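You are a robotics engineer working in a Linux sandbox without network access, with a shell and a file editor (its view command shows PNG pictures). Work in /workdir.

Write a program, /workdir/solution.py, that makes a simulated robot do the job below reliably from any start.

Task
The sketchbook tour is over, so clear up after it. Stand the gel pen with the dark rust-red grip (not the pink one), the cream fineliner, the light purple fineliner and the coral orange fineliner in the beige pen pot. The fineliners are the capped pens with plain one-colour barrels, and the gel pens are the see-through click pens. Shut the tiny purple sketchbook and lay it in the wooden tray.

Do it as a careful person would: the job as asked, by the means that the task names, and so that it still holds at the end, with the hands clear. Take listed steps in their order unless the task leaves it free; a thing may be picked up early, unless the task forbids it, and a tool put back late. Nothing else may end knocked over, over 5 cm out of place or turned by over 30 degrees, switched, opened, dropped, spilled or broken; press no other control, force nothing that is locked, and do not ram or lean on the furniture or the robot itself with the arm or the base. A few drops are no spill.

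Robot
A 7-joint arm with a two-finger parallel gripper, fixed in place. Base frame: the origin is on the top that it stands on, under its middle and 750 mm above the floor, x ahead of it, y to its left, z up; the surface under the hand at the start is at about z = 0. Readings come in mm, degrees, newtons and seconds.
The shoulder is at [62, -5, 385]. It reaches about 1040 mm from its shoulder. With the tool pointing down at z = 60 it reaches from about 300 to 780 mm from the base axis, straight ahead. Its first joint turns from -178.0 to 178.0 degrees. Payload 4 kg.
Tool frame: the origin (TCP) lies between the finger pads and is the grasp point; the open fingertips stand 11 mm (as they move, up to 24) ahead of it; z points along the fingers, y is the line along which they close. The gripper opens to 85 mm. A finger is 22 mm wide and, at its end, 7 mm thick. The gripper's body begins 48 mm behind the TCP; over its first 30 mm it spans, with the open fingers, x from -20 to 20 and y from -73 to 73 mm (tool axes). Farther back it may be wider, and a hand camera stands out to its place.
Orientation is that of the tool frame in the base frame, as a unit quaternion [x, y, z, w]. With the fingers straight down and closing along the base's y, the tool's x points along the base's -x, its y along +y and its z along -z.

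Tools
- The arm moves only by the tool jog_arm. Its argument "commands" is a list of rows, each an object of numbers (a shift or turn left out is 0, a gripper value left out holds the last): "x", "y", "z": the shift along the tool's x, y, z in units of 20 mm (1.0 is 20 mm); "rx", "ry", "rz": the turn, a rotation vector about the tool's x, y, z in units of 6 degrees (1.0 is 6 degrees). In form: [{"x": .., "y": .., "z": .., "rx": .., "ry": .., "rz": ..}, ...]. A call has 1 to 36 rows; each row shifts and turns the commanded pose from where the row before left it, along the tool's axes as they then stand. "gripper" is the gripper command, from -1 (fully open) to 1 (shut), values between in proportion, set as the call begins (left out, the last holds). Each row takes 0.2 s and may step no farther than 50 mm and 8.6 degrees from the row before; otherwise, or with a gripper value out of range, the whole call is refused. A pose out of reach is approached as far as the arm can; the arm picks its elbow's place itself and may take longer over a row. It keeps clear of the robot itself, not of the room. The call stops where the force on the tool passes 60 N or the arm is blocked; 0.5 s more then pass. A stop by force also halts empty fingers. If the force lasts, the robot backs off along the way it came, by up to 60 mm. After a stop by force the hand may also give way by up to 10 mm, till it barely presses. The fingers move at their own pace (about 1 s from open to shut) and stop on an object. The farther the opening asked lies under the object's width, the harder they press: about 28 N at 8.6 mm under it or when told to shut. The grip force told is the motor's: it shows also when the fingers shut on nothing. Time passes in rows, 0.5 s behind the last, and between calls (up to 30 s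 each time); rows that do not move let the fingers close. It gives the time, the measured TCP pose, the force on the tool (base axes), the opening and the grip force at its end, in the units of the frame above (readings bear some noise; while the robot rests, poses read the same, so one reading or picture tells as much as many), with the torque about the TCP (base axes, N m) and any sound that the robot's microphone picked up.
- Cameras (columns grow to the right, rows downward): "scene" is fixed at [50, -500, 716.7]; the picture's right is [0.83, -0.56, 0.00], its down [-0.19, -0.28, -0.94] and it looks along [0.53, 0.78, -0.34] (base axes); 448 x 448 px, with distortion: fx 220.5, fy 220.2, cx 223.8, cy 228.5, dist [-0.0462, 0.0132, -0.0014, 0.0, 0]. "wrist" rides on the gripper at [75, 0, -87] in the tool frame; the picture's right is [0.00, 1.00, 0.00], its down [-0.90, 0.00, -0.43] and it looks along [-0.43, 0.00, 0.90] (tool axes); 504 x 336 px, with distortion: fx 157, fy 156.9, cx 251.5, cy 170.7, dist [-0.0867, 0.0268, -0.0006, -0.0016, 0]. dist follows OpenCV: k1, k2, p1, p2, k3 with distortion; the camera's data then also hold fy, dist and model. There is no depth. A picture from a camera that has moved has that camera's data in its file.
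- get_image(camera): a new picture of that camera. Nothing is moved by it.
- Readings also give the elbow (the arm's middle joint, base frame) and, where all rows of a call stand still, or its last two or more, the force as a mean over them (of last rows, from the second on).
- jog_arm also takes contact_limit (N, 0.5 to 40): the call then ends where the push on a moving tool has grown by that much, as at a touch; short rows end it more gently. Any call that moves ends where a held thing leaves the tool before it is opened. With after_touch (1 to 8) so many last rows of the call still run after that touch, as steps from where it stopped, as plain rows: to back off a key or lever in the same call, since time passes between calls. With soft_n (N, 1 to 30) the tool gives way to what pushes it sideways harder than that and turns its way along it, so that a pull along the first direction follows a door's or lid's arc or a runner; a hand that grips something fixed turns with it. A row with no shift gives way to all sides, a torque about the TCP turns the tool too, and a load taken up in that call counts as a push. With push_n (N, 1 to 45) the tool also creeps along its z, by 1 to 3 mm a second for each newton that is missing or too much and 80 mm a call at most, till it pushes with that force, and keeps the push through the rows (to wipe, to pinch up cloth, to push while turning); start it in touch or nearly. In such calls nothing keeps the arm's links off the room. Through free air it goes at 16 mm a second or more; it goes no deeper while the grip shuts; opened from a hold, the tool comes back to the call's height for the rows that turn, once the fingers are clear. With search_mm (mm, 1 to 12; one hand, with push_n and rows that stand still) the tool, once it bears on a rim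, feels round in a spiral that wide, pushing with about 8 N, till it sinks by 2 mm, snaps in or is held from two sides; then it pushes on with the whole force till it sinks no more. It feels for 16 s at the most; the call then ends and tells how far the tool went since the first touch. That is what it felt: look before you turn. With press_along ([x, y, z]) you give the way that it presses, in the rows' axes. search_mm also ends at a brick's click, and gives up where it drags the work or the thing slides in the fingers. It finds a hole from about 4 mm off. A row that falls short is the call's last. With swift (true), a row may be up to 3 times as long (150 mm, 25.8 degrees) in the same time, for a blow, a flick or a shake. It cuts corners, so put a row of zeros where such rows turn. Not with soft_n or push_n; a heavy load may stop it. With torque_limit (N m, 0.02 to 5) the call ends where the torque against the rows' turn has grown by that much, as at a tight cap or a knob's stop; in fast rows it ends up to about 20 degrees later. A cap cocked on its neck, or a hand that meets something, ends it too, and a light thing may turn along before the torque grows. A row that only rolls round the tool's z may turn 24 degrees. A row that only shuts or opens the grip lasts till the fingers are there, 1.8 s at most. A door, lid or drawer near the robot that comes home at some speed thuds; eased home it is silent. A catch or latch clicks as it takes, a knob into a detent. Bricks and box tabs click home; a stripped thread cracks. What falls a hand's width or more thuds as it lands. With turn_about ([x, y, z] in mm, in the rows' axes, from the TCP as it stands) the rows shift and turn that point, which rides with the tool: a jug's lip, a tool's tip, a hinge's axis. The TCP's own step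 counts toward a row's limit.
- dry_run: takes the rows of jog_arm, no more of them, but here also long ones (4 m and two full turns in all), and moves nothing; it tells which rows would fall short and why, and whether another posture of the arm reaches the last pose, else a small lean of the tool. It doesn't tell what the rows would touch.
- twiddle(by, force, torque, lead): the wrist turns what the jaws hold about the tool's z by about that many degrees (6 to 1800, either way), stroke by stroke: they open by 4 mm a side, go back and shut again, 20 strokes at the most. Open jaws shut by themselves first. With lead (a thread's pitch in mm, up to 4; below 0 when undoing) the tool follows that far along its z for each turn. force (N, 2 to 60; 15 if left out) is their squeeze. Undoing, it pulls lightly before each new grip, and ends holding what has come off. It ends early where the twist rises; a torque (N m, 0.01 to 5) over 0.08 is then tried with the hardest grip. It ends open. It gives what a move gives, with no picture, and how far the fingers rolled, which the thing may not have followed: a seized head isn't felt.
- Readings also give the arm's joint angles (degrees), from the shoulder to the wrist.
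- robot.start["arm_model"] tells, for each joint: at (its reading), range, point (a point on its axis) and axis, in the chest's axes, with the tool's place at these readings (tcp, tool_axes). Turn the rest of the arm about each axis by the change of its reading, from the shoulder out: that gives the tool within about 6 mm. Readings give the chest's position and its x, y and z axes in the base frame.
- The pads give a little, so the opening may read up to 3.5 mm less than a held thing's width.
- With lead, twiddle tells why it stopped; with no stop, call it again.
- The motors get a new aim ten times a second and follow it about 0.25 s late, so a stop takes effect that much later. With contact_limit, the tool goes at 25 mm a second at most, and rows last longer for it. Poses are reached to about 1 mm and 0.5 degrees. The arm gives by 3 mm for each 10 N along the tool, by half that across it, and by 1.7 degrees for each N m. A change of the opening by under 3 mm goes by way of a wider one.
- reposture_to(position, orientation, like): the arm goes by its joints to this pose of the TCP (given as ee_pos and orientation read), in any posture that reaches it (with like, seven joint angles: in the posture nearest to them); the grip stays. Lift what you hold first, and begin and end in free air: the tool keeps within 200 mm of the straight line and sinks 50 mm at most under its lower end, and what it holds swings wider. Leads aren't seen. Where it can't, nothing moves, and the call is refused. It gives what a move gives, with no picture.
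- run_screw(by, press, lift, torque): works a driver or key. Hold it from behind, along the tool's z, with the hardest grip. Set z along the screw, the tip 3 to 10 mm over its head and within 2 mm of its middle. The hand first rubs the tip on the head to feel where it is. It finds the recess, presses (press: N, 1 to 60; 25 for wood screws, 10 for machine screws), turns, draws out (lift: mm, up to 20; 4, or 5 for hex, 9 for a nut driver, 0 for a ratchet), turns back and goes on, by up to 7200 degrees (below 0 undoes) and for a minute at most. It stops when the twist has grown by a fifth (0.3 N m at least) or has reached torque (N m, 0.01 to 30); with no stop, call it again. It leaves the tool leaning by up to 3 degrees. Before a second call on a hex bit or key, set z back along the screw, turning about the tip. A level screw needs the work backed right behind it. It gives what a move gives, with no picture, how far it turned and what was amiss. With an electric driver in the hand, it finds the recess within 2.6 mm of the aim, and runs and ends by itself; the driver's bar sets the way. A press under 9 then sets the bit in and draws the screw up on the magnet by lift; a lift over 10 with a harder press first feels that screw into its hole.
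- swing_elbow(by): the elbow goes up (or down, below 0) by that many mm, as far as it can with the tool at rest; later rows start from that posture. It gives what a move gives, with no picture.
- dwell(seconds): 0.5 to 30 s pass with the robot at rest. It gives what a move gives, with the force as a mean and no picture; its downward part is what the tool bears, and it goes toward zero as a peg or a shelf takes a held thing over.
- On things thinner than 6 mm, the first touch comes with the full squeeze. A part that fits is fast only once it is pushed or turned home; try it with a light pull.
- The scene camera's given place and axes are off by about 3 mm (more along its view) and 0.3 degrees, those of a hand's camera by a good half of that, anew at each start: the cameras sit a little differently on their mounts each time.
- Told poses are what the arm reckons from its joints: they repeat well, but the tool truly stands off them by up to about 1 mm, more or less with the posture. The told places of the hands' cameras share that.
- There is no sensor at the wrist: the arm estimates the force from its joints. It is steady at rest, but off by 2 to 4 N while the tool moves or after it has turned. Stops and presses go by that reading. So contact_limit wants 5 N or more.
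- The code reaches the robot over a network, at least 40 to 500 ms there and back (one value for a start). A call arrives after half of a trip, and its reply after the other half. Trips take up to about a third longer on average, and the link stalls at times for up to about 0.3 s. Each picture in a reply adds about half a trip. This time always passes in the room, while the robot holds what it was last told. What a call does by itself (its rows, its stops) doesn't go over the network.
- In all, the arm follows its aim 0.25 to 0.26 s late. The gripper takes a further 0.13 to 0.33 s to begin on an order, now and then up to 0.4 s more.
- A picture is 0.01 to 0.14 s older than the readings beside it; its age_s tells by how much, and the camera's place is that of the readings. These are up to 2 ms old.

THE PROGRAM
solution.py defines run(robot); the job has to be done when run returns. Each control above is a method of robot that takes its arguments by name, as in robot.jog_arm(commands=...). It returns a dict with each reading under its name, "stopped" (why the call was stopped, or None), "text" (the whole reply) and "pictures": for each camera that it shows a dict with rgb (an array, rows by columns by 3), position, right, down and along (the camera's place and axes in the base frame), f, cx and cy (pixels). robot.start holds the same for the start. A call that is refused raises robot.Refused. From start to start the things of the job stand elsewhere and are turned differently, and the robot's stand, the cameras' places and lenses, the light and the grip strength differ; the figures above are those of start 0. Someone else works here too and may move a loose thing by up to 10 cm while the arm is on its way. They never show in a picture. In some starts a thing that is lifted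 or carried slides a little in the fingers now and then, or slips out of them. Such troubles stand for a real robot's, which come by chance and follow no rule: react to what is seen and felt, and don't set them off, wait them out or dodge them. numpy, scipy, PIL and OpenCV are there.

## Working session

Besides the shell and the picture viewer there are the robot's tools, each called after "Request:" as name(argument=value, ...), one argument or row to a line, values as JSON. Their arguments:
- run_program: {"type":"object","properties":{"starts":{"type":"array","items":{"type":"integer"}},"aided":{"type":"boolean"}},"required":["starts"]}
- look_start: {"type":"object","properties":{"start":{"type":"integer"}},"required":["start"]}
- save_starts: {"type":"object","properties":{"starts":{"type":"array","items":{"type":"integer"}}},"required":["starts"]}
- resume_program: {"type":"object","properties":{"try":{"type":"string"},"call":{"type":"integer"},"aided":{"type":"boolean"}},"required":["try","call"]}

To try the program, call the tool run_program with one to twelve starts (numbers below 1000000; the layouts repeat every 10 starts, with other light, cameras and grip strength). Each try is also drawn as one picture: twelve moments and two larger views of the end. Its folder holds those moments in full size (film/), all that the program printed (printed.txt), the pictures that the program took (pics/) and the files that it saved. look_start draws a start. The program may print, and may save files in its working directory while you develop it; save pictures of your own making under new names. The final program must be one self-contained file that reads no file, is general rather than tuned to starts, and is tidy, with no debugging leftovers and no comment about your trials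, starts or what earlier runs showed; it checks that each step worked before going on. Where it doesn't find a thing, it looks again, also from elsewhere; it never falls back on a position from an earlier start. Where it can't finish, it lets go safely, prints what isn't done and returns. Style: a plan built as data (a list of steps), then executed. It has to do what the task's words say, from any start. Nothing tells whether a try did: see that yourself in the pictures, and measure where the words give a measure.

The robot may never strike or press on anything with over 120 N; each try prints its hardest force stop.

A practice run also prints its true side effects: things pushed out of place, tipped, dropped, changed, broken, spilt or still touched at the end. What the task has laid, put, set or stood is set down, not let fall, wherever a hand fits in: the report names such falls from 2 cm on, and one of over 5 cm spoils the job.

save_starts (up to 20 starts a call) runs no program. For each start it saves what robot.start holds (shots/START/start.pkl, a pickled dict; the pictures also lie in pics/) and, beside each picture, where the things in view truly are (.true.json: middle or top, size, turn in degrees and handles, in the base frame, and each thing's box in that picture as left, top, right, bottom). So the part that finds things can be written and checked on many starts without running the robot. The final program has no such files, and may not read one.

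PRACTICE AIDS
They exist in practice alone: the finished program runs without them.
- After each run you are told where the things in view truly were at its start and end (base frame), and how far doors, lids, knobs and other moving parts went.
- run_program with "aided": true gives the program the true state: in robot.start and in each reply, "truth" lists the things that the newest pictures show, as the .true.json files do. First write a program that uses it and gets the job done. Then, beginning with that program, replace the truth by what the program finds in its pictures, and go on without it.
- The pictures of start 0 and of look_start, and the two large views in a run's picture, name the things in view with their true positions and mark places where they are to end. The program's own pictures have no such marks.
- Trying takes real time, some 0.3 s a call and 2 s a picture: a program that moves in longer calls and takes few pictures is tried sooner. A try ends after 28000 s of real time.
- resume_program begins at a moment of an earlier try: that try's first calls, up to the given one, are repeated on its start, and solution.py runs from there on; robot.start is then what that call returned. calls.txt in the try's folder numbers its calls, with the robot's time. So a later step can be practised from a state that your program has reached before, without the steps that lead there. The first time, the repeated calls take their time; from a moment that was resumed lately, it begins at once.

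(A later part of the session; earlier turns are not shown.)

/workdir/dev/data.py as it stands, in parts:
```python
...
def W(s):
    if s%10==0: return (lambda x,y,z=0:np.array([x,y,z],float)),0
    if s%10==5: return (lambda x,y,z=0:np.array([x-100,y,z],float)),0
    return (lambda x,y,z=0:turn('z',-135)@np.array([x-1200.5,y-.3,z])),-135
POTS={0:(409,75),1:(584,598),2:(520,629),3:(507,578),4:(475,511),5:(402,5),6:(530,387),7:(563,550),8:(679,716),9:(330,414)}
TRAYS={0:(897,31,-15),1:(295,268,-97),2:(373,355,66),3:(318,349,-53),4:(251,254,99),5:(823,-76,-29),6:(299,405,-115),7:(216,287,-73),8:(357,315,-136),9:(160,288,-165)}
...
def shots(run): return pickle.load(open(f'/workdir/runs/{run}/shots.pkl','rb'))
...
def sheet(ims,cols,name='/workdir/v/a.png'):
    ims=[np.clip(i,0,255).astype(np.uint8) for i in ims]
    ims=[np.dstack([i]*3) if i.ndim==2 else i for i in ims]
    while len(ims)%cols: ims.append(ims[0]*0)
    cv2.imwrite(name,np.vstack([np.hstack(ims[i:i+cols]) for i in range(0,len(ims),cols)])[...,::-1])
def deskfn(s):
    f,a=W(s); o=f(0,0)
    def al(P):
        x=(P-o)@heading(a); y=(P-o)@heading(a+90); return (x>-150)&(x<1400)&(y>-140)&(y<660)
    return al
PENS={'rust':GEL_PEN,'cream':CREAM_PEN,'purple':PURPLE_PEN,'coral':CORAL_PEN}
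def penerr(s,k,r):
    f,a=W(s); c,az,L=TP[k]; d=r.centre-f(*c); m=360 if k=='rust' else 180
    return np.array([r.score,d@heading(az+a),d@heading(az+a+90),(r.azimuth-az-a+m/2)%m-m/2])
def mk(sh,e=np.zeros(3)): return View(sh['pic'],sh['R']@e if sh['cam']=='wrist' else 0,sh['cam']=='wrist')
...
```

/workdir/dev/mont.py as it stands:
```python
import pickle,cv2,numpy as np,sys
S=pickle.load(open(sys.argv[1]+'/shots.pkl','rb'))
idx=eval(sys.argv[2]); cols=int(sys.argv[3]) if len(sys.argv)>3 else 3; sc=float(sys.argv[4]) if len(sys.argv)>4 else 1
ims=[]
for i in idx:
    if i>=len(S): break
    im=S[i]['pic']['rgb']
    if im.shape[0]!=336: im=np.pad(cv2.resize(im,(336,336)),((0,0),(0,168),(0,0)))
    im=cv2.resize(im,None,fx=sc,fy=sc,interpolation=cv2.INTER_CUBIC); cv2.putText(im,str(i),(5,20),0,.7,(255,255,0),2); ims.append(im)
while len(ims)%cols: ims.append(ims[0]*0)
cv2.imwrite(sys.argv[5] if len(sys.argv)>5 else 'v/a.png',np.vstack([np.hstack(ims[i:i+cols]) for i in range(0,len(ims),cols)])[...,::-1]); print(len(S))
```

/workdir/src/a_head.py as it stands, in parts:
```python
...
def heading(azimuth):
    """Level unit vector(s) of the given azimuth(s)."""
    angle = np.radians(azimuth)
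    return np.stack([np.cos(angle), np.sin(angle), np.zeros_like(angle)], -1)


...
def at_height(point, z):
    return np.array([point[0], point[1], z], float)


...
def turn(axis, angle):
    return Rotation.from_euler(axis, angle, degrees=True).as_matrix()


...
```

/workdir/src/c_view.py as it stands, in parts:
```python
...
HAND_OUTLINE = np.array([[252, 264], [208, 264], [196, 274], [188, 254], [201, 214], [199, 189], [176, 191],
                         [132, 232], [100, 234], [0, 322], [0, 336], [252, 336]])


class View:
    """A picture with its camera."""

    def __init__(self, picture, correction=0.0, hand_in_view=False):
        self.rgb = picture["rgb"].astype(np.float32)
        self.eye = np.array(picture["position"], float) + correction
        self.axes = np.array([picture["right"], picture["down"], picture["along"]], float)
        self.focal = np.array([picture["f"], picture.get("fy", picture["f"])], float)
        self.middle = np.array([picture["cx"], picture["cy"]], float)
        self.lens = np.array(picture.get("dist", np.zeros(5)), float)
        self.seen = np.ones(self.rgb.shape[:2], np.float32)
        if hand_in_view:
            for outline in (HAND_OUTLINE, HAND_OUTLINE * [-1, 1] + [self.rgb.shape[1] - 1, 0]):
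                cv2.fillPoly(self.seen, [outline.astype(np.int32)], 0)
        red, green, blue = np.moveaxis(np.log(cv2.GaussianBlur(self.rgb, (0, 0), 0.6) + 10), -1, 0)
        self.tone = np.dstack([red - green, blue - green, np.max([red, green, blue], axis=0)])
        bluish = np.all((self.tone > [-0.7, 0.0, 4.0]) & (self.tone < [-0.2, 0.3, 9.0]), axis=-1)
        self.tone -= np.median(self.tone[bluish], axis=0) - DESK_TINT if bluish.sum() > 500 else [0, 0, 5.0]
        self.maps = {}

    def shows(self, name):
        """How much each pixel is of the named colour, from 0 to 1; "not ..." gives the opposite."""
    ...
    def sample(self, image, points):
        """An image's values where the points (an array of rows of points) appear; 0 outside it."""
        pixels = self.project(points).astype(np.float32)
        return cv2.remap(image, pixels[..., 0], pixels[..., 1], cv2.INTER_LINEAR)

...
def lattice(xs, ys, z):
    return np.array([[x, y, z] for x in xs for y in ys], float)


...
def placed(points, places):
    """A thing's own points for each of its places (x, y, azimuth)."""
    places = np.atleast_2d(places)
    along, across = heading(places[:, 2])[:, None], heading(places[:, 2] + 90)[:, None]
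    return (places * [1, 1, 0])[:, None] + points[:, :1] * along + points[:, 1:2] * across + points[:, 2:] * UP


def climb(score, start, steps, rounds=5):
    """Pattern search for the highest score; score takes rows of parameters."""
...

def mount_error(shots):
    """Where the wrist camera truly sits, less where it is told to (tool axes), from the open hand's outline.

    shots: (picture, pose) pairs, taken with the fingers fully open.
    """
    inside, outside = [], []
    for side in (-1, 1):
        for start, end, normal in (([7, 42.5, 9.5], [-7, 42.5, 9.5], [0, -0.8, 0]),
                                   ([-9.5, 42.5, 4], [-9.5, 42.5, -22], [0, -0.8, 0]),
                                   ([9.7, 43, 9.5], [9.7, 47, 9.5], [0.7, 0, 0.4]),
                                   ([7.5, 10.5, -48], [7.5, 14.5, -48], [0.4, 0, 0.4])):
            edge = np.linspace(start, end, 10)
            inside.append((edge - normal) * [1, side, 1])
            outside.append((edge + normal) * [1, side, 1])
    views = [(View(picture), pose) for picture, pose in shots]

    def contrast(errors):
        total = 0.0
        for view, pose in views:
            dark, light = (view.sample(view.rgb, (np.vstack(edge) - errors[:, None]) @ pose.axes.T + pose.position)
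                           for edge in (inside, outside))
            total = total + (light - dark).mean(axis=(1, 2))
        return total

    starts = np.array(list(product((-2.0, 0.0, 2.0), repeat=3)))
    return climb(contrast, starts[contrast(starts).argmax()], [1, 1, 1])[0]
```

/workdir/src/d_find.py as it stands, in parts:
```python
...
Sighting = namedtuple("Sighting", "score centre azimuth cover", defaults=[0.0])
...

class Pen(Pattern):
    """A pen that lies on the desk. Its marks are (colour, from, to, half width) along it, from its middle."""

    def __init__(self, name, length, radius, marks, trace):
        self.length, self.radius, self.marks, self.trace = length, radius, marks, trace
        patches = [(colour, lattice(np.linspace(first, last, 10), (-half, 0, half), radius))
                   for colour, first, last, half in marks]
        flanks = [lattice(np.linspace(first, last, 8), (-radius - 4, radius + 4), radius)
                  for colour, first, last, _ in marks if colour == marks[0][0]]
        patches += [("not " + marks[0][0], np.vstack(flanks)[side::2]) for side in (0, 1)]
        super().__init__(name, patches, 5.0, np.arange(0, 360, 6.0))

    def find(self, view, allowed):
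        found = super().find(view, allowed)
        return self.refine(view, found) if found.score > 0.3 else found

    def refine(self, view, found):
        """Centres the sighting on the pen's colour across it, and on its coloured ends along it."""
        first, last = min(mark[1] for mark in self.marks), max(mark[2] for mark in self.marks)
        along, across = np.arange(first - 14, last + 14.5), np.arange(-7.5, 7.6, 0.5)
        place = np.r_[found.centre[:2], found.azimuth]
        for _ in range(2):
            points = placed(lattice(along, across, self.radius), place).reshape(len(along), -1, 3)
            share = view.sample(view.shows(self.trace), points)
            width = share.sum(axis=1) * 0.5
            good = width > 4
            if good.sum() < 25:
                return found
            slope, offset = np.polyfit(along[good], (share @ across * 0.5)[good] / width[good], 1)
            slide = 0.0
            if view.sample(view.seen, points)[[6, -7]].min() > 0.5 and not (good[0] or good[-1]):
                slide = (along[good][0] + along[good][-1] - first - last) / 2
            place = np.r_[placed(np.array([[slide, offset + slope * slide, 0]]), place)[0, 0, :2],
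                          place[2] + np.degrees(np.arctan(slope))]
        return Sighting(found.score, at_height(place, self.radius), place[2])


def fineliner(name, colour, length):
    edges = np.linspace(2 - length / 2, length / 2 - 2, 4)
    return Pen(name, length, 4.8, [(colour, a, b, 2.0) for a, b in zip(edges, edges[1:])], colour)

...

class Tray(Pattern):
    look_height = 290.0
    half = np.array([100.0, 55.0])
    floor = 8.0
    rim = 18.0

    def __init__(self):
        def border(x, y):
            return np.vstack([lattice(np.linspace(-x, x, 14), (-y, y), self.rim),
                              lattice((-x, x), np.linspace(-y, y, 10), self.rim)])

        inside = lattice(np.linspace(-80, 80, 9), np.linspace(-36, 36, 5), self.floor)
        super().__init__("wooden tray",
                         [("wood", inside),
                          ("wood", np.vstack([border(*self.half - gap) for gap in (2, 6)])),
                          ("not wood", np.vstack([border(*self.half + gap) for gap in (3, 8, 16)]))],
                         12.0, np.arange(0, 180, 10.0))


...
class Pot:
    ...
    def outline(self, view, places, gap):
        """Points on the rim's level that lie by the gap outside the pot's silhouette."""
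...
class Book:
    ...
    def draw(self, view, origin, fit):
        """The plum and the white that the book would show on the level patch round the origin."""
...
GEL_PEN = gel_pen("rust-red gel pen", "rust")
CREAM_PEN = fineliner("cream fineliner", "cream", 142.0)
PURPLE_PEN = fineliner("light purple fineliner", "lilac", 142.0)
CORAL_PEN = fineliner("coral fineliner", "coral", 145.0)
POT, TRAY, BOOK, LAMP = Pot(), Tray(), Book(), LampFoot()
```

```bash
cd /workdir && python - <<'E'
p='src/c_view.py'; t=open(p).read()
t=t.replace('''        red, green, blue = np.moveaxis(np.log(cv2.GaussianBlur(self.rgb, (0, 0), 0.6) + 10), -1, 0)
''','''        unclipped = np.interp(cv2.GaussianBlur(self.rgb, (0, 0), 0.6), [0, 245, 255], [10, 255, 295])
        red, green, blue = np.moveaxis(np.log(unclipped).astype(np.float32), -1, 0)
''')
a=t.index("def mount_error")
t=t[:a]+'''def straddle(edges, count=10):
    """Points on the one and on the other side of straight edges, each given as (start, end, offset)."""
    return [np.vstack([np.linspace(start, end, count) + side * np.array(offset) for start, end, offset in edges])
            for side in (-1, 1)]


def mount_error(shots):
    """Where the wrist camera truly sits, less where it is told to (tool axes), from the open hand's outline.

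    shots: (picture, pose) pairs, taken with the fingers fully open.
    """
    sides = [np.vstack([points, points * [1, -1, 1]]) for points in straddle(HAND_EDGES)]
    views = [(View(picture), pose) for picture, pose in shots]

    def contrast(errors):
        total = 0.0
        for view, pose in views:
            dark, light = (view.sample(view.rgb, (points - errors[:, None]) @ pose.axes.T + pose.position)
                           for points in sides)
            total = total + (light - dark).mean(axis=(1, 2))
        return total

    starts = np.array(list(product((-2.0, 0.0, 2.0), repeat=3)))
    return climb(contrast, starts[contrast(starts).argmax()], [1, 1, 1])[0]


'''
t=t.replace('''[0, 336], [252, 336]])
''','''[0, 336], [252, 336]])
# Edges of an open finger and of the palm in the tool frame, as (start, end, offset to the free side).
HAND_EDGES = [([7, 42.5, 9.5], [-7, 42.5, 9.5], [0, -0.8, 0]), ([-9.5, 42.5, 4], [-9.5, 42.5, -22], [0, -0.8, 0]),
              ([9.7, 43, 9.5], [9.7, 47, 9.5], [0.7, 0, 0.4]), ([7.5, 10.5, -48], [7.5, 14.5, -48], [0.4, 0, 0.4])]
''')
open(p,'w').write(t)

p='src/d_find.py'; t=open(p).read()
a=t.index("class Pen(Pattern)"); b=t.index("class Tray")
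t=t[:a]+'''class Pen(Pattern):
    """A pen that lies on the desk, with its own x along it from its middle.

    marks: (colour, from, to) along it; runs: (from, to, radius) where its outline is plain;
    steps: where along it the colour changes; ends: those by which it may be held.
    """
    radius = 5.0

    def __init__(self, name, length, width, marks, runs, steps, ends):
        self.length, self.width, self.ends, self.colour = length, width, ends, marks[0][0]
        z = self.radius
        patches = [(colour, lattice(np.linspace(first, last, 10), (-1.5, 0, 1.5), z)) for colour, first, last in marks]
        span = np.concatenate([np.linspace(first, last, 8) for colour, first, last in marks if colour == self.colour])
        patches += [("not " + self.colour, lattice(span, [side], z)) for side in (-9, 9)]
        super().__init__(name, patches, 5.0, np.arange(0, 360, 6.0))
        self.sides = straddle([([first, side * radius, z], [last, side * radius, z], [0, 1.2, 0])
                               for first, last, radius in runs for side in (-1, 1)], 20)
        self.steps = straddle([([x, -2, z], [x, 2, z], [1.5, 0, 0]) for x in steps], 4)

    def find(self, view, allowed):
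        found = super().find(view, allowed)
        return self.refine(view, found) if found.score > 0.3 else found

    def refine(self, view, found):
        """Settles the sighting on the pen's outline."""
        def contrast(edges, offsets):
            places = np.c_[placed(offsets * [1, 1, 0], place)[0, :, :2], place[2] + offsets[:, 2]]
            one, other = (placed(points, places) for points in edges)
            step = np.linalg.norm(view.sample(view.rgb, one) - view.sample(view.rgb, other), axis=-1)
            return (np.sqrt(step) * (view.sample(view.seen, one) * view.sample(view.seen, other) > 0.99)).mean(axis=1)

        place = np.r_[found.centre[:2], found.azimuth]
        offset = climb(lambda rows: contrast(self.sides, rows), np.zeros(3), [0, 1, 1])[0]
        slides = offset + lattice(np.arange(-10, 10.5, 0.5), [0], 0) @ turn("z", offset[2]).T
        offset = slides[contrast(self.steps, slides).argmax()]
        return Sighting(found.score, placed(at_height(offset, self.radius)[None], place)[0, 0], place[2] + offset[2])


def fineliner(name, colour):
    cuts = np.linspace(-73, 73, 4)
    return Pen(name, 150.0, 9.5, [(colour, first, last) for first, last in zip(cuts, cuts[1:])],
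               [(-70, -30, 4.7), (-30, 30, 4.7), (30, 70, 4.7)], (-75, 75), (-1, 1))


def gel_pen(name, colour):
    """Its x runs from the button over the see-through barrel and the rubber grip to the tip."""
    return Pen(name, 142.0, 14.0, [(colour, 22, 60), ("not red", -42, -16), ("red", -69, -52)],
               [(-68, -52, 3.6), (22, 52, 5.5)], (-71, -49, 19, 63), (-1, 1))


'''+t[b:]
t=t.replace('"cream", 142.0)','"cream")').replace('"lilac", 142.0)','"lilac")').replace('"coral", 145.0)','"coral")')
open(p,'w').write(t)
E
cat > /tmp/t1.py <<'E'
exec(open('/workdir/dev/data.py').read())
R1=[]
for s in range(10):
    S=shots(f'004_start{s}')
    for k,i in (('rust',4),('cream',3),('purple',3),('coral',3)):
        R1.append(penerr(s,k,PENS[k].find(mk(S[i],E[s]),deskfn(s))))
R1=np.array(R1).reshape(10,4,4)
for s in range(10): print(s,'score',R1[s,:,0],'across',R1[s,:,2],'along',R1[s,:,1],'ang',R1[s,:,3])
for i in (0,1,2):
  print('shot',i)
  for s in range(10):
    S=shots(f'004_start{s}'); v=mk(S[i],E[s]); t=time.time()
    print(s,*[penerr(s,k,PENS[k].find(v,deskfn(s))).round(1) for k in PENS],round(time.time()-t,1))
E
python /tmp/t1.py
```

```text
0 score [1. 1. 1. 1.] across [ 3.09  0.05 -0.39  2.02] along [-4.64  1.24  1.64  3.21] ang [-0.5  -0.69 -1.    0.94]
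1 score [1.   1.   0.98 1.  ] across [ 1.43 -0.77 -0.92  2.28] along [-5.18  2.98  3.2   0.85] ang [-0.25 -0.56 -0.5   1.38]
2 score [1. 1. 1. 1.] across [ 1.59 -2.25 -2.32  3.46] along [-7.25  2.57  3.13  1.18] ang [-0.06 -0.31 -0.31  1.62]
3 score [1. 1. 1. 1.] across [ 1.47 -1.57 -1.77  3.34] along [-6.41  2.64  2.97  0.96] ang [-0.56 -0.88 -0.75  1.25]
4 score [1. 1. 1. 1.] across [ 1.32 -1.43 -1.72  3.2 ] along [-6.49  2.07  2.65  1.81] ang [-0.25 -0.5  -0.44  1.56]
5 score [1. 1. 1. 1.] across [ 2.64  0.06 -0.51  2.13] along [-4.49  1.57  2.18  3.23] ang [-0.38 -0.56 -0.94  1.19]
6 score [1. 1. 1. 1.] across [ 1.21 -1.07 -1.06  2.26] along [-6.49  3.93  3.72  0.55] ang [ 0.   -0.31 -0.25  1.75]
7 score [1.   1.   0.95 1.  ] across [ 3.04 -1.65 -1.85  1.53] along [-6.3   1.78  1.85  2.1 ] ang [-0.5  -0.69 -0.62  0.06]
8 score [1. 1. 1. 1.] across [ 1.87 -1.08 -1.42  2.88] along [-6.07  1.99  2.15  1.52] ang [-0.38 -0.62 -0.56  1.25]
9 score [1. 1. 1. 1.] across [ 2.55 -0.54 -0.87  2.29] along [-5.42  1.96  1.88  2.2 ] ang [-0.25 -0.56 -0.44  1.5 ]
shot 0
0 [   0.2 -433.4 -395.7  -44.5] [   0.6  391.6 -499.9   33. ] [ 0.5 17.7 -4.2  0.1] [   0.1  459.8 -416.4    2.2] 0.6
1 [   0.5 -105.7 -231.7  -90.6] [   0.4 -199.   579.8  -46.8] [   0.4 -340.3   25.8   45.2] [  0.3 -16.4   1.   -0.2] 0.8
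2 [   0.4 -114.3 -217.1  -82.1] [   0.6  536.3 -393.6   34.2] [  0.4 -83.6 124.5 -78.2] [   0.2  150.1 -156.1  -87.5] 0.7
3 [   0.5 -103.2 -221.9  -87.4] [   0.5 -214.8  599.5  -47.9] [ 0.5 19.1 -2.1 -1.1] [0.6 5.6 2.7 1.2] 0.8
4 [   0.5 -100.1 -223.6  -89.5] [ 0.6  2.4  0.3 -0.4] [ 0.5  1.5 -0.7 -0.7] [ 0.5 -2.5  1.2  1.8] 0.8
5 [  0.1 203.1 338.8 -68.8] [  0.7 -46.7 856.8 -56.5] [   0.3 -573.4  472.8  -12.8] [   0.   152.9 -100.4   52.5] 0.6
6 [  0.5 274.6 290.8 176.8] [   0.4 -230.5  597.9  -48.6] [  0.3 -89.5 144.3 -64.2] [   0.1 -177.4  304.6  -54.5] 0.7
7 [   0.5 -108.2 -216.5  -89.4] [   0.6  422.9 -460.9   30.6] [ 0.4 -8.4 -7.6 -0.6] [   0.2  146.7 -155.5  -89. ] 0.7
8 [  0.5 282.5 301.8 153.9] [ 0.7  3.7 -4.  -0.2] [ 0.7  2.5 -5.3 -0.4] [0.6 0.8 6.4 1.3] 0.8
9 [  0.3 276.1 292.1 163.2] [  0.4 169.2 299.6  49.8] [   0.4 -360.9    5.9   44.8] [   0.1 -196.9  310.7   85.5] 0.7
shot 1
0 [   0.3 -107.1 -223.7  -82.6] [ 0.6 11.1 -0.6 -0.3] [ 0.7  1.3 -1.1 -0.4] [0.6 1.7 1.7 0.8] 0.6
1 [ 0.7 -2.9  2.3 -0.8] [ 0.8  5.7  1.  -1. ] [ 0.7  5.4  1.  -0.6] [ 0.6 -1.9 -0.3  0.1] 0.8
2 [   0.3 -115.7 -202.6   90.9] [  0.6 380.6 191.  -56.8] [ 0.5 19.8 -5.9 -2.2] [0.4 2.7 2.5 1.2] 0.7
3 [   0.6 -102.8 -223.   -89. ] [   0.5 -220.6  598.6  -49.2] [ 0.5 -0.9 -3.6 -0.6] [ 0.4 -1.1  0.2 -0.8] 0.7
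4 [  0.5 282.9 298.3 156.5] [   0.4 -264.1  557.3  -49.9] [  0.3 -91.9 148.9 -59.4] [   0.1  161.8 -184.5   42. ] 0.7
5 [   0.5 -114.3 -202.5   93. ] [ 0.9  2.  -0.8 -0.4] [ 0.9  2.6 -1.5 -0.7] [1.  1.2 2.9 1. ] 0.7
6 [  0.5 277.2 291.1 170.6] [   0.5 -222.8  598.2  -47.6] [ 0.5 21.6 -1.6  0.2] [   0.1  179.7 -173.1   42.8] 0.8
7 [   0.6 -104.3 -219.2  -84.7] [   0.5 -219.6  598.9  -49.1] [ 0.5 10.8 -6.8 -6.1] [  0.2 -18.   -1.1  -2.2] 0.7
8 [  0.5 277.9 283.4 124.4] [   0.4 -304.6 -212.   -53.2] [   0.3 -110.7  175.   -89.4] [  0.2 -19.4   0.7  -1.8] 0.7
9 [ 0.8 -3.1  3.6 -0.9] [ 0.8  3.   1.  -0.5] [ 0.6  6.4 -0.2 -0.6] [ 0.8 -1.3  2.5  0.1] 0.8
shot 2
0 [ 1.  -4.2  4.2 -0.2] [ 0.9 -0.  -1.1 -0.9] [ 0.9  0.9 -2.3 -0.9] [1.  3.9 3.6 0.8] 0.8
1 [ 0.9 -4.2  0.8  0.1] [ 1.   4.7 -1.1 -0.4] [ 0.9  5.1 -1.7 -0.8] [ 1.  -0.5  2.9  1.3] 0.7
2 [ 0.9 -8.   1.9 -0.2] [ 0.9  3.4 -4.   0. ] [ 1.   3.9 -4.4 -0.5] [1.  0.2 5.2 1.6] 0.7
3 [ 0.9 -5.2  0.4 -0.2] [ 1.   2.9 -2.6 -0.9] [ 0.9  3.7 -3.  -1.3] [1.  0.2 4.9 1.1] 0.7
4 [ 0.8 -6.   1.4 -0.1] [ 1.   3.  -2.5 -0.5] [ 0.9  4.3 -3.3 -0.6] [1.  0.6 4.6 1.6] 0.7
5 [ 0.9 -6.   2.5 -0.1] [ 1.   1.2 -2.2 -0.4] [ 0.9  2.4 -3.3 -0.9] [1.  1.9 4.4 1.2] 0.8
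6 [ 0.8 -6.   1.6 -0.1] [ 1.   4.2 -2.6 -0.2] [ 0.9  4.5 -3.2 -0.4] [ 1.  -0.4  1.8  0.5] 0.7
7 [ 0.8 -6.3  2.4 -0.2] [ 1.   1.8 -3.9 -0.6] [ 0.9  2.9 -4.7 -0.9] [1.  1.4 5.7 1.3] 0.7
8 [ 0.9 -4.6  1.9 -0.2] [ 1.   2.7 -1.6 -0.4] [ 0.9  3.6 -2.4 -0.8] [1.  1.  3.4 1.1] 0.7
9 [ 1.  -4.6  2.3 -0.1] [ 1.   3.1 -0.7 -0.4] [ 0.9  3.2 -1.5 -0.9] [ 1.   0.6  0.3 -0.2] 0.7
```

```bash
cd /workdir && python - <<'E'
p='src/d_find.py'; t=open(p).read()
a=t.index("class Pen(Pattern)"); b=t.index("class Tray")
t=t[:a]+'''class Pen(Pattern):
    """A pen that lies on the desk. Its own x runs along it, from its middle to the end that goes in first.

    marks: (colour, from, to) along it; trace: the colour that shows its line; steps: where its colour changes.
    """
    radius = 5.0

    def __init__(self, name, length, opening, marks, trace, steps):
        self.length, self.opening, self.marks, self.trace = length, opening, marks, trace
        key, z = marks[0][0], self.radius
        patches = [(colour, lattice(np.linspace(first, last, 10), (-1.5, 0, 1.5), z)) for colour, first, last in marks]
        span = np.concatenate([np.linspace(first, last, 8) for colour, first, last in marks if colour == key])
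        patches += [("not " + key, lattice(span, [side], z)) for side in (-9, 9)]
        super().__init__(name, patches, 5.0, np.arange(0, 360, 6.0))
        self.steps = straddle([([x, -2, z], [x, 2, z], [1.5, 0, 0]) for x in steps], 4)
        self.plain = all(colour == key for colour, _, _ in marks)

    def find(self, view, allowed):
        found = super().find(view, allowed)
        return self.refine(view, found) if found.score > 0.3 else found

    def refine(self, view, found):
        """Centres the sighting on the pen's colour across it, and on its steps of colour along it."""
        along, across = np.arange(4 - self.length / 2, self.length / 2 - 3), np.arange(-9, 9.1, 0.5)
        place = np.r_[found.centre[:2], found.azimuth]
        for _ in range(2):
            points = placed(lattice(along, across, self.radius), place).reshape(len(along), -1, 3)
            share = view.sample(view.shows(self.trace), points)
            width = share.sum(axis=1) / 2
            good = width > 4
            if good.sum() < 30:
                return found
            if self.plain:
                good &= width < np.median(width[good]) + 1.2
            slope, offset = np.polyfit(along[good], (share @ across / 2)[good] / width[good], 1)
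            place += np.r_[offset * heading(place[2] + 90)[:2], np.degrees(np.arctan(slope))]
        places = place + np.arange(-10, 10.5, 0.5)[:, None] * heading(place[2])
        one, other = (placed(points, places) for points in self.steps)
        contrast = np.sqrt(np.linalg.norm(view.sample(view.rgb, one) - view.sample(view.rgb, other), axis=-1))
        place = places[(contrast * (view.sample(view.seen, one) * view.sample(view.seen, other) > 0.99)).sum(1).argmax()]
        cap_behind = self.plain and width[:32].mean() > width[-32:].mean()
        return Sighting(found.score, at_height(place, self.radius), place[2] + 180 * cap_behind)


def fineliner(name, colour):
    cuts = np.linspace(-73, 73, 4)
    return Pen(name, 150.0, 17.0, [(colour, first, last) for first, last in zip(cuts, cuts[1:])], colour, (-75, 75))


def gel_pen(name, colour):
    """Known by its rubber grip, its see-through barrel and its button."""
    return Pen(name, 142.0, 21.0, [(colour, 22, 60), ("not red", -42, -16), ("red", -69, -52)], "red", (-71, -49, 63))


'''+t[b:]
open(p,'w').write(t)
E
sed -i "s/m=360 if k=='rust' else 180/m=360/" dev/data.py; sed -i 's/for i in (0,1,2)/for i in (2,)/' /tmp/t1.py; python /tmp/t1.py
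cat > /tmp/t2.py <<'E'
exec(open('/workdir/dev/data.py').read())
np.set_printoptions(precision=1,suppress=True,linewidth=250)
def fm(sc,*a): return f'[{sc:.2f} '+' '.join(f'{x:.0f}' if abs(x)>=10 else f'{x:.1f}' for x in a)+']'
for name in sys.argv[1:]:
  print(name)
  for s in range(10):
    S=shots(f'004_start{s}'); f,a=W(s); o=[]; t=time.time()
    for i in {'pot':(0,1,2,6,8),'tray':(0,1,2,7),'book':(0,1,2,3,5),'lamp':(0,1,2)}[name]:
        v=mk(S[i],E[s])
        if name=='pot': r=POT.find(v,deskfn(s)); o.append(fm(r.score,*(r.centre[:2]-POTS[s])))
        if name=='tray': r=TRAY.find(v,deskfn(s)); o.append(fm(r.score,*(r.centre[:2]-TRAYS[s][:2]),(r.azimuth-TRAYS[s][2]+90)%180-90))
        if name=='lamp': r=LAMP.find(v,deskfn(s)); o.append(fm(r.score,*(r.centre-f(485,598))[:2]))
        if name=='book': r=BOOK.find(v,deskfn(s)); d=r.centre-f(586,205); o.append(fm(r.score,d@heading(a),d@heading(a+90),(r.azimuth-a)%360-180,r.cover))
    print(s,*o,round(time.time()-t,1))
E
python /tmp/t2.py pot tray lamp book
```

```text
0 score [1. 1. 1. 1.] across [ 2.88  0.96 -0.11 -0.14] along [-4.64  1.26  1.65  3.21] ang [-0.48 -0.76 -1.36 -0.03]
1 score [1.   1.   0.98 1.  ] across [ 1.34  0.13 -0.77  0.5 ] along [-5.19  2.98  3.2   0.84] ang [-0.33  0.08 -0.62  0.43]
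2 score [1. 1. 1. 1.] across [ 1.53 -1.24 -2.24  1.64] along [-7.25  2.58  3.13  1.18] ang [-0.12  0.18 -0.46  0.62]
3 score [1. 1. 1. 1.] across [ 1.39 -0.74 -1.69  1.51] along [-6.41  2.65  2.98  0.99] ang [-0.56 -0.25 -0.99  0.21]
4 score [1. 1. 1. 1.] across [ 1.27 -0.63 -1.69  1.3 ] along [-6.49  2.09  2.65  1.31] ang [-0.28  0.11 -0.71  0.47]
5 score [1. 1. 1. 1.] across [ 2.46  0.8  -0.59 -0.06] along [-4.49  1.58  2.18  3.23] ang [-0.36 -0.66 -1.15  0.12]
6 score [1. 1. 1. 1.] across [ 1.08 -0.23 -1.04  0.4 ] along [-6.49  3.93  3.72  0.55] ang [-0.05  0.45 -0.41  0.72]
7 score [1.   1.   0.95 1.  ] across [ 2.92 -0.56 -1.5   1.34] along [-6.3   1.79  1.86  2.1 ] ang [-0.6  -0.24 -1.24  0.23]
8 score [1. 1. 1. 1.] across [ 1.76 -0.21 -1.51  1.05] along [-6.08  1.99  2.15  1.55] ang [-0.48  0.04 -0.82  0.23]
9 score [1. 1. 1. 1.] across [ 2.47  0.31 -0.83  0.58] along [-5.42  1.46  1.88  2.2 ] ang [-0.26  0.07 -0.6   0.45]
shot 2
0 [ 1.  -4.2  3.8 -0.4] [ 0.9 -0.  -0.1 -1.5] [ 0.9  0.4 -2.1 -1.5] [1.  3.9 0.7 0.2] 0.7
1 [ 0.9 -4.2  0.6 -0.2] [ 1.   4.7 -0.2 -1.2] [ 0.9  4.6 -1.7 -1.5] [   1.    -0.9   -0.1 -179.7] 0.6
2 [ 0.9 -8.   1.8 -0.5] [ 0.9  3.4 -2.8 -0.9] [ 1.   3.4 -4.6 -1.1] [   1.     0.2    2.4 -179.5] 0.6
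3 [ 0.9 -5.2  0.5 -0.5] [ 1.   2.9 -1.6 -1.4] [ 0.9  4.2 -3.3 -1.8] [   1.     0.2    1.7 -179.8] 0.7
4 [ 0.8 -5.5  1.3 -0.3] [ 1.   3.  -1.6 -1.1] [ 0.9  4.3 -3.5 -1.5] [   1.     0.1    1.6 -179.5] 0.7
5 [ 0.9 -6.   2.6 -0.3] [ 1.   1.3 -1.3 -1.5] [ 0.9  2.4 -3.7 -1.4] [   1.     1.5    1.6 -179.9] 0.8
6 [ 0.8 -6.   1.6 -0.1] [ 1.   4.2 -1.7 -1. ] [ 0.9  4.5 -3.5 -0.9] [ 1.  -0.9  1.3  0.7] 0.7
7 [ 0.8 -6.3  2.2 -0.6] [ 1.   2.3 -2.8 -1.5] [ 0.9  2.9 -5.  -1.5] [ 1.   1.4  2.8 -0. ] 0.7
8 [ 0.9 -4.6  1.8 -0.4] [ 1.   2.7 -0.6 -1.4] [ 0.9  3.6 -2.8 -0.9] [   1.     0.6    0.5 -179.9] 0.7
9 [ 1.  -4.6  2.  -0.3] [ 1.   3.1 -0.  -1.1] [ 0.9  3.7 -2.  -0.9] [1.  0.6 0.  0.2] 0.7
pot
0 [0.74 1.1 2.8] [0.79 -0.9 1.9] [0.37 344 -182] [1.00 0.1 -0.6] [0.46 -340 288] 0.5
1 [0.75 0.3 1.8] [0.51 351 133] [0.45 313 -504] [1.00 0.8 1.2] [0.63 350 135] 0.5
2 [0.78 -0.1 -1.7] [0.64 -1.1 2.6] [0.37 -288 -272] [1.00 1.5 2.8] [0.64 426 106] 0.5
3 [0.85 -2.0 1.7] [0.35 -0.9 -1.4] [0.70 1.6 4.0] [1.00 0.5 1.2] [0.62 424 146] 0.5
4 [0.87 -3.1 4.9] [0.70 0.9 -0.7] [0.72 1.2 1.7] [1.00 1.5 0.8] [0.59 464 224] 0.5
5 [0.69 -7.8 6.8] [0.85 -1.3 1.1] [0.17 -173 -80] [1.00 -0.6 -1.3] [0.64 530 330] 0.6
6 [0.56 605 115] [0.72 -2.0 0.2] [0.79 0.5 2.1] [1.00 0.9 1.6] [0.60 415 350] 0.5
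7 [0.76 2.9 -4.9] [0.31 -105 -817] [0.88 3.4 2.8] [1.00 1.7 0.3] [0.63 375 175] 0.5
8 [0.75 1.0 4.6] [0.38 -119 45] [0.42 217 -632] [1.00 0.1 0.4] [0.52 457 -257] 0.5
9 [0.89 6.7 -5.4] [0.43 -1.3 0.9] [0.66 -1.3 1.5] [1.00 0.2 0.4] [0.61 596 301] 0.5
tray
0 [0.83 -8.1 -6.9 0.2] [0.32 2.8 46 -4.8] [0.79 -6.1 2.6 0.2] [0.90 1.5 -0.9 0.0] 0.4
1 [0.92 -5.8 3.7 -0.5] [0.30 53 -5.3 5.0] [0.53 3.2 20 -0.2] [0.92 -0.8 -0.1 -0.2] 0.5
2 [0.85 -7.5 -2.3 0.2] [0.90 -0.7 -4.3 -0.8] [0.85 6.5 -0.3 -0.5] [0.91 1.0 3.1 -0.2] 0.5
3 [0.90 -5.0 6.1 0.0] [0.83 -2.6 -1.4 -0.5] [0.08 109 -62 89] [0.91 0.8 2.0 -0.5] 0.5
4 [0.87 -6.0 11 0.2] [0.89 0.6 -3.2 0.5] [0.06 524 -388 -74] [0.91 -1.2 -0.0 0.2] 0.5
5 [0.72 -8.8 -8.5 -0.5] [0.06 -123 -16 28] [0.01 -40 378 -8.0] [0.87 1.3 -1.2 -0.5] 0.3
6 [0.71 -3.9 -15 0.2] [0.83 -3.3 -0.3 0.0] [0.22 11 101 75] [0.92 -0.1 2.1 -0.5] 0.5
7 [0.83 -1.5 1.2 0.0] [0.88 -2.7 -0.6 -0.2] [0.07 517 -417 -64] [0.89 -1.8 -0.2 -0.2] 0.4
8 [0.89 -2.0 3.4 0.5] [0.89 -1.0 -4.1 0.5] [0.86 3.6 0.2 -0.5] [0.94 0.2 0.6 0.2] 0.5
9 [0.79 3.2 -3.2 -0.8] [0.11 249 -674 22] [0.87 1.8 -0.4 -0.8] [0.88 -2.2 -0.9 -0.2] 0.4
lamp
0 [0.99 -1.6 -2.3] [1.00 2.1 7.6] [1.00 -1.8 7.8] 0.2
1 [1.00 2.9 0.1] [1.00 -1.8 1.1] [1.00 0.7 2.3] 0.2
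2 [1.00 4.1 -8.5] [1.00 7.0 0.0] [1.00 4.3 3.0] 0.2
3 [1.00 0.0 -0.4] [0.62 -249 -414] [0.95 -13 5.3] 0.2
4 [1.00 0.5 3.3] [1.00 -4.6 1.8] [0.97 -8.1 4.4] 0.2
5 [1.00 -13 4.6] [1.00 -5.9 -0.9] [0.32 -158 -457] 0.2
6 [0.74 29 648] [0.78 -9.0 7.2] [0.95 -8.0 4.8] 0.2
7 [1.00 -3.2 -0.5] [0.59 -275 -430] [0.96 -8.5 0.4] 0.2
8 [1.00 8.1 0.3] [0.99 -1.5 0.0] [0.98 0.5 -0.3] 0.2
9 [0.98 15 -13] [1.00 -4.3 -3.1] [1.00 1.3 -1.1] 0.2
book
0 [0.49 9.3 8.7 -5.9 106] [0.58 3.2 -0.5 0.4 94] [0.72 14 0.1 0.9 62] [0.85 2.0 -0.4 1.3 115] [0.79 17 -0.3 0.0 56] 5.7
1 [0.24 575 -322 173 58] [0.14 195 359 -153 73] [0.76 12 -2.1 3.0 66] [0.76 0.4 -0.5 3.0 109] [0.86 -0.1 -0.8 0.6 115] 4.6
2 [0.48 11 6.3 -11 93] [0.00 614 -205 -45 0.0] [0.76 11 0.9 2.6 66] [0.66 1.7 1.2 1.7 106] [0.78 -0.9 0.5 2.0 113] 4.0
3 [0.59 11 -1.9 -18 79] [0.04 642 132 -148 104] [0.65 0.5 -1.1 2.6 112] [0.77 -0.7 -0.5 3.1 112] [0.86 -0.9 -0.4 0.5 115] 4.4
4 [0.60 9.4 -5.5 -17 80] [0.00 614 -205 -45 0.0] [0.74 11 -0.5 2.4 66] [0.73 0.2 -0.4 3.4 109] [0.85 -0.8 0.5 0.6 114] 4.7
5 [0.41 -6.1 6.2 -2.5 103] [0.60 2.0 -1.0 0.3 105] [0.63 2.4 0.0 2.0 110] [0.84 1.7 -0.1 1.8 115] [0.78 17 -0.6 0.2 55] 4.8
6 [0.28 116 17 52 180] [0.13 656 153 -84 0.0] [0.64 1.4 -1.3 3.6 111] [0.77 0.2 -1.0 4.1 112] [0.85 -0.8 -0.7 1.2 115] 4.4
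7 [0.51 9.2 3.4 -11 93] [0.04 651 125 -171 126] [0.76 12 0.3 1.8 66] [0.71 1.5 0.3 3.3 108] [0.86 0.1 0.8 0.2 115] 5.7
8 [0.60 1.3 -1.3 2.6 107] [0.16 191 317 179 52] [0.75 13 -0.6 1.3 66] [0.70 1.0 0.1 4.6 107] [0.84 0.2 0.6 1.1 114] 4.1
9 [0.25 700 -236 135 7.7] [0.00 614 -205 -45 0.0] [0.74 13 -1.1 2.4 64] [0.79 1.2 -0.2 3.1 112] [0.86 0.5 -0.5 1.0 115] 3.9
```

```bash
cd /workdir && cat > /tmp/t3.py <<'E'
exec(open('/workdir/dev/data.py').read())
ims=[]
for s,i in ((0,5),(0,3),(1,2),(1,5),(2,3),(2,5)):
    S=shots(f'004_start{s}'); f,a=W(s); v=mk(S[i],E[s]); r=BOOK.find(v,deskfn(s)); o=f(596,205,10)
    cells = o + np.dstack(np.meshgrid(BOOK.patch, BOOK.patch, [0.0]))
    z=np.zeros(cells.shape[:2]+(1,))
    row=[v.sample(v.rgb,cells),np.dstack([v.sample(v.shows(c), cells) for c in ("plum", "white")]+[z])*255,
      np.dstack([BOOK.draw(v,o,np.r_[r.centre[:2],r.azimuth,r.cover]),z])*255,np.dstack([BOOK.draw(v,o,np.r_[f(586,205)[:2],a+180,115]),z])*255]
    ims.append(cv2.resize(np.vstack(row),None,fx=2,fy=2))
sheet(ims,6)
print([t for t in S[5]['truth'] if 'sketch' in t['name']])
E
python /tmp/t3.py; python dev/mont.py runs/003_start10 "range(35,46)" 3 1 v/b.png
```

```text
[{'name': 'tiny sketchbook cover', 'centre': [560.0, 270.0, 18.0], 'handles': [[555.0, 265.0, 34.0]], 'moves': 'turns', 'axis': [0.72, -0.69, 0.0], 'pivot': [568.0, 278.0, 5.0], 'now': 115.0, 'shut_open': [0.0, 180.0]}, {'name': 'tiny sketchbook', 'centre': [579.0, 290.0, 3.0], 'size': [38.0, 53.0, 6.0], 'yaw': -134.0, 'tilt': 0, 'foot_top_z': [0.0, 6.0]}, {'name': 'fourteenth tiny sketchbook leaf', 'centre': [578.0, 289.0, 9.0], 'handles': [[588.0, 299.0, 9.0]], 'moves': 'turns', 'axis': [0.72, -0.69, 0.0], 'pivot': [568.0, 278.0, 5.0], 'now': -0.0, 'shut_open': [0.0, 180.0]}, {'name': 'tiny sketchbook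 charm', 'centre': [585.0, 252.0, 5.0], 'moves': 'turns', 'axis': [-1.0, -0.04, 0.0], 'pivot': [585.0, 258.0, 5.0], 'now': 0.0, 'shut_open': [-70.0, 70.0]}]
46
```

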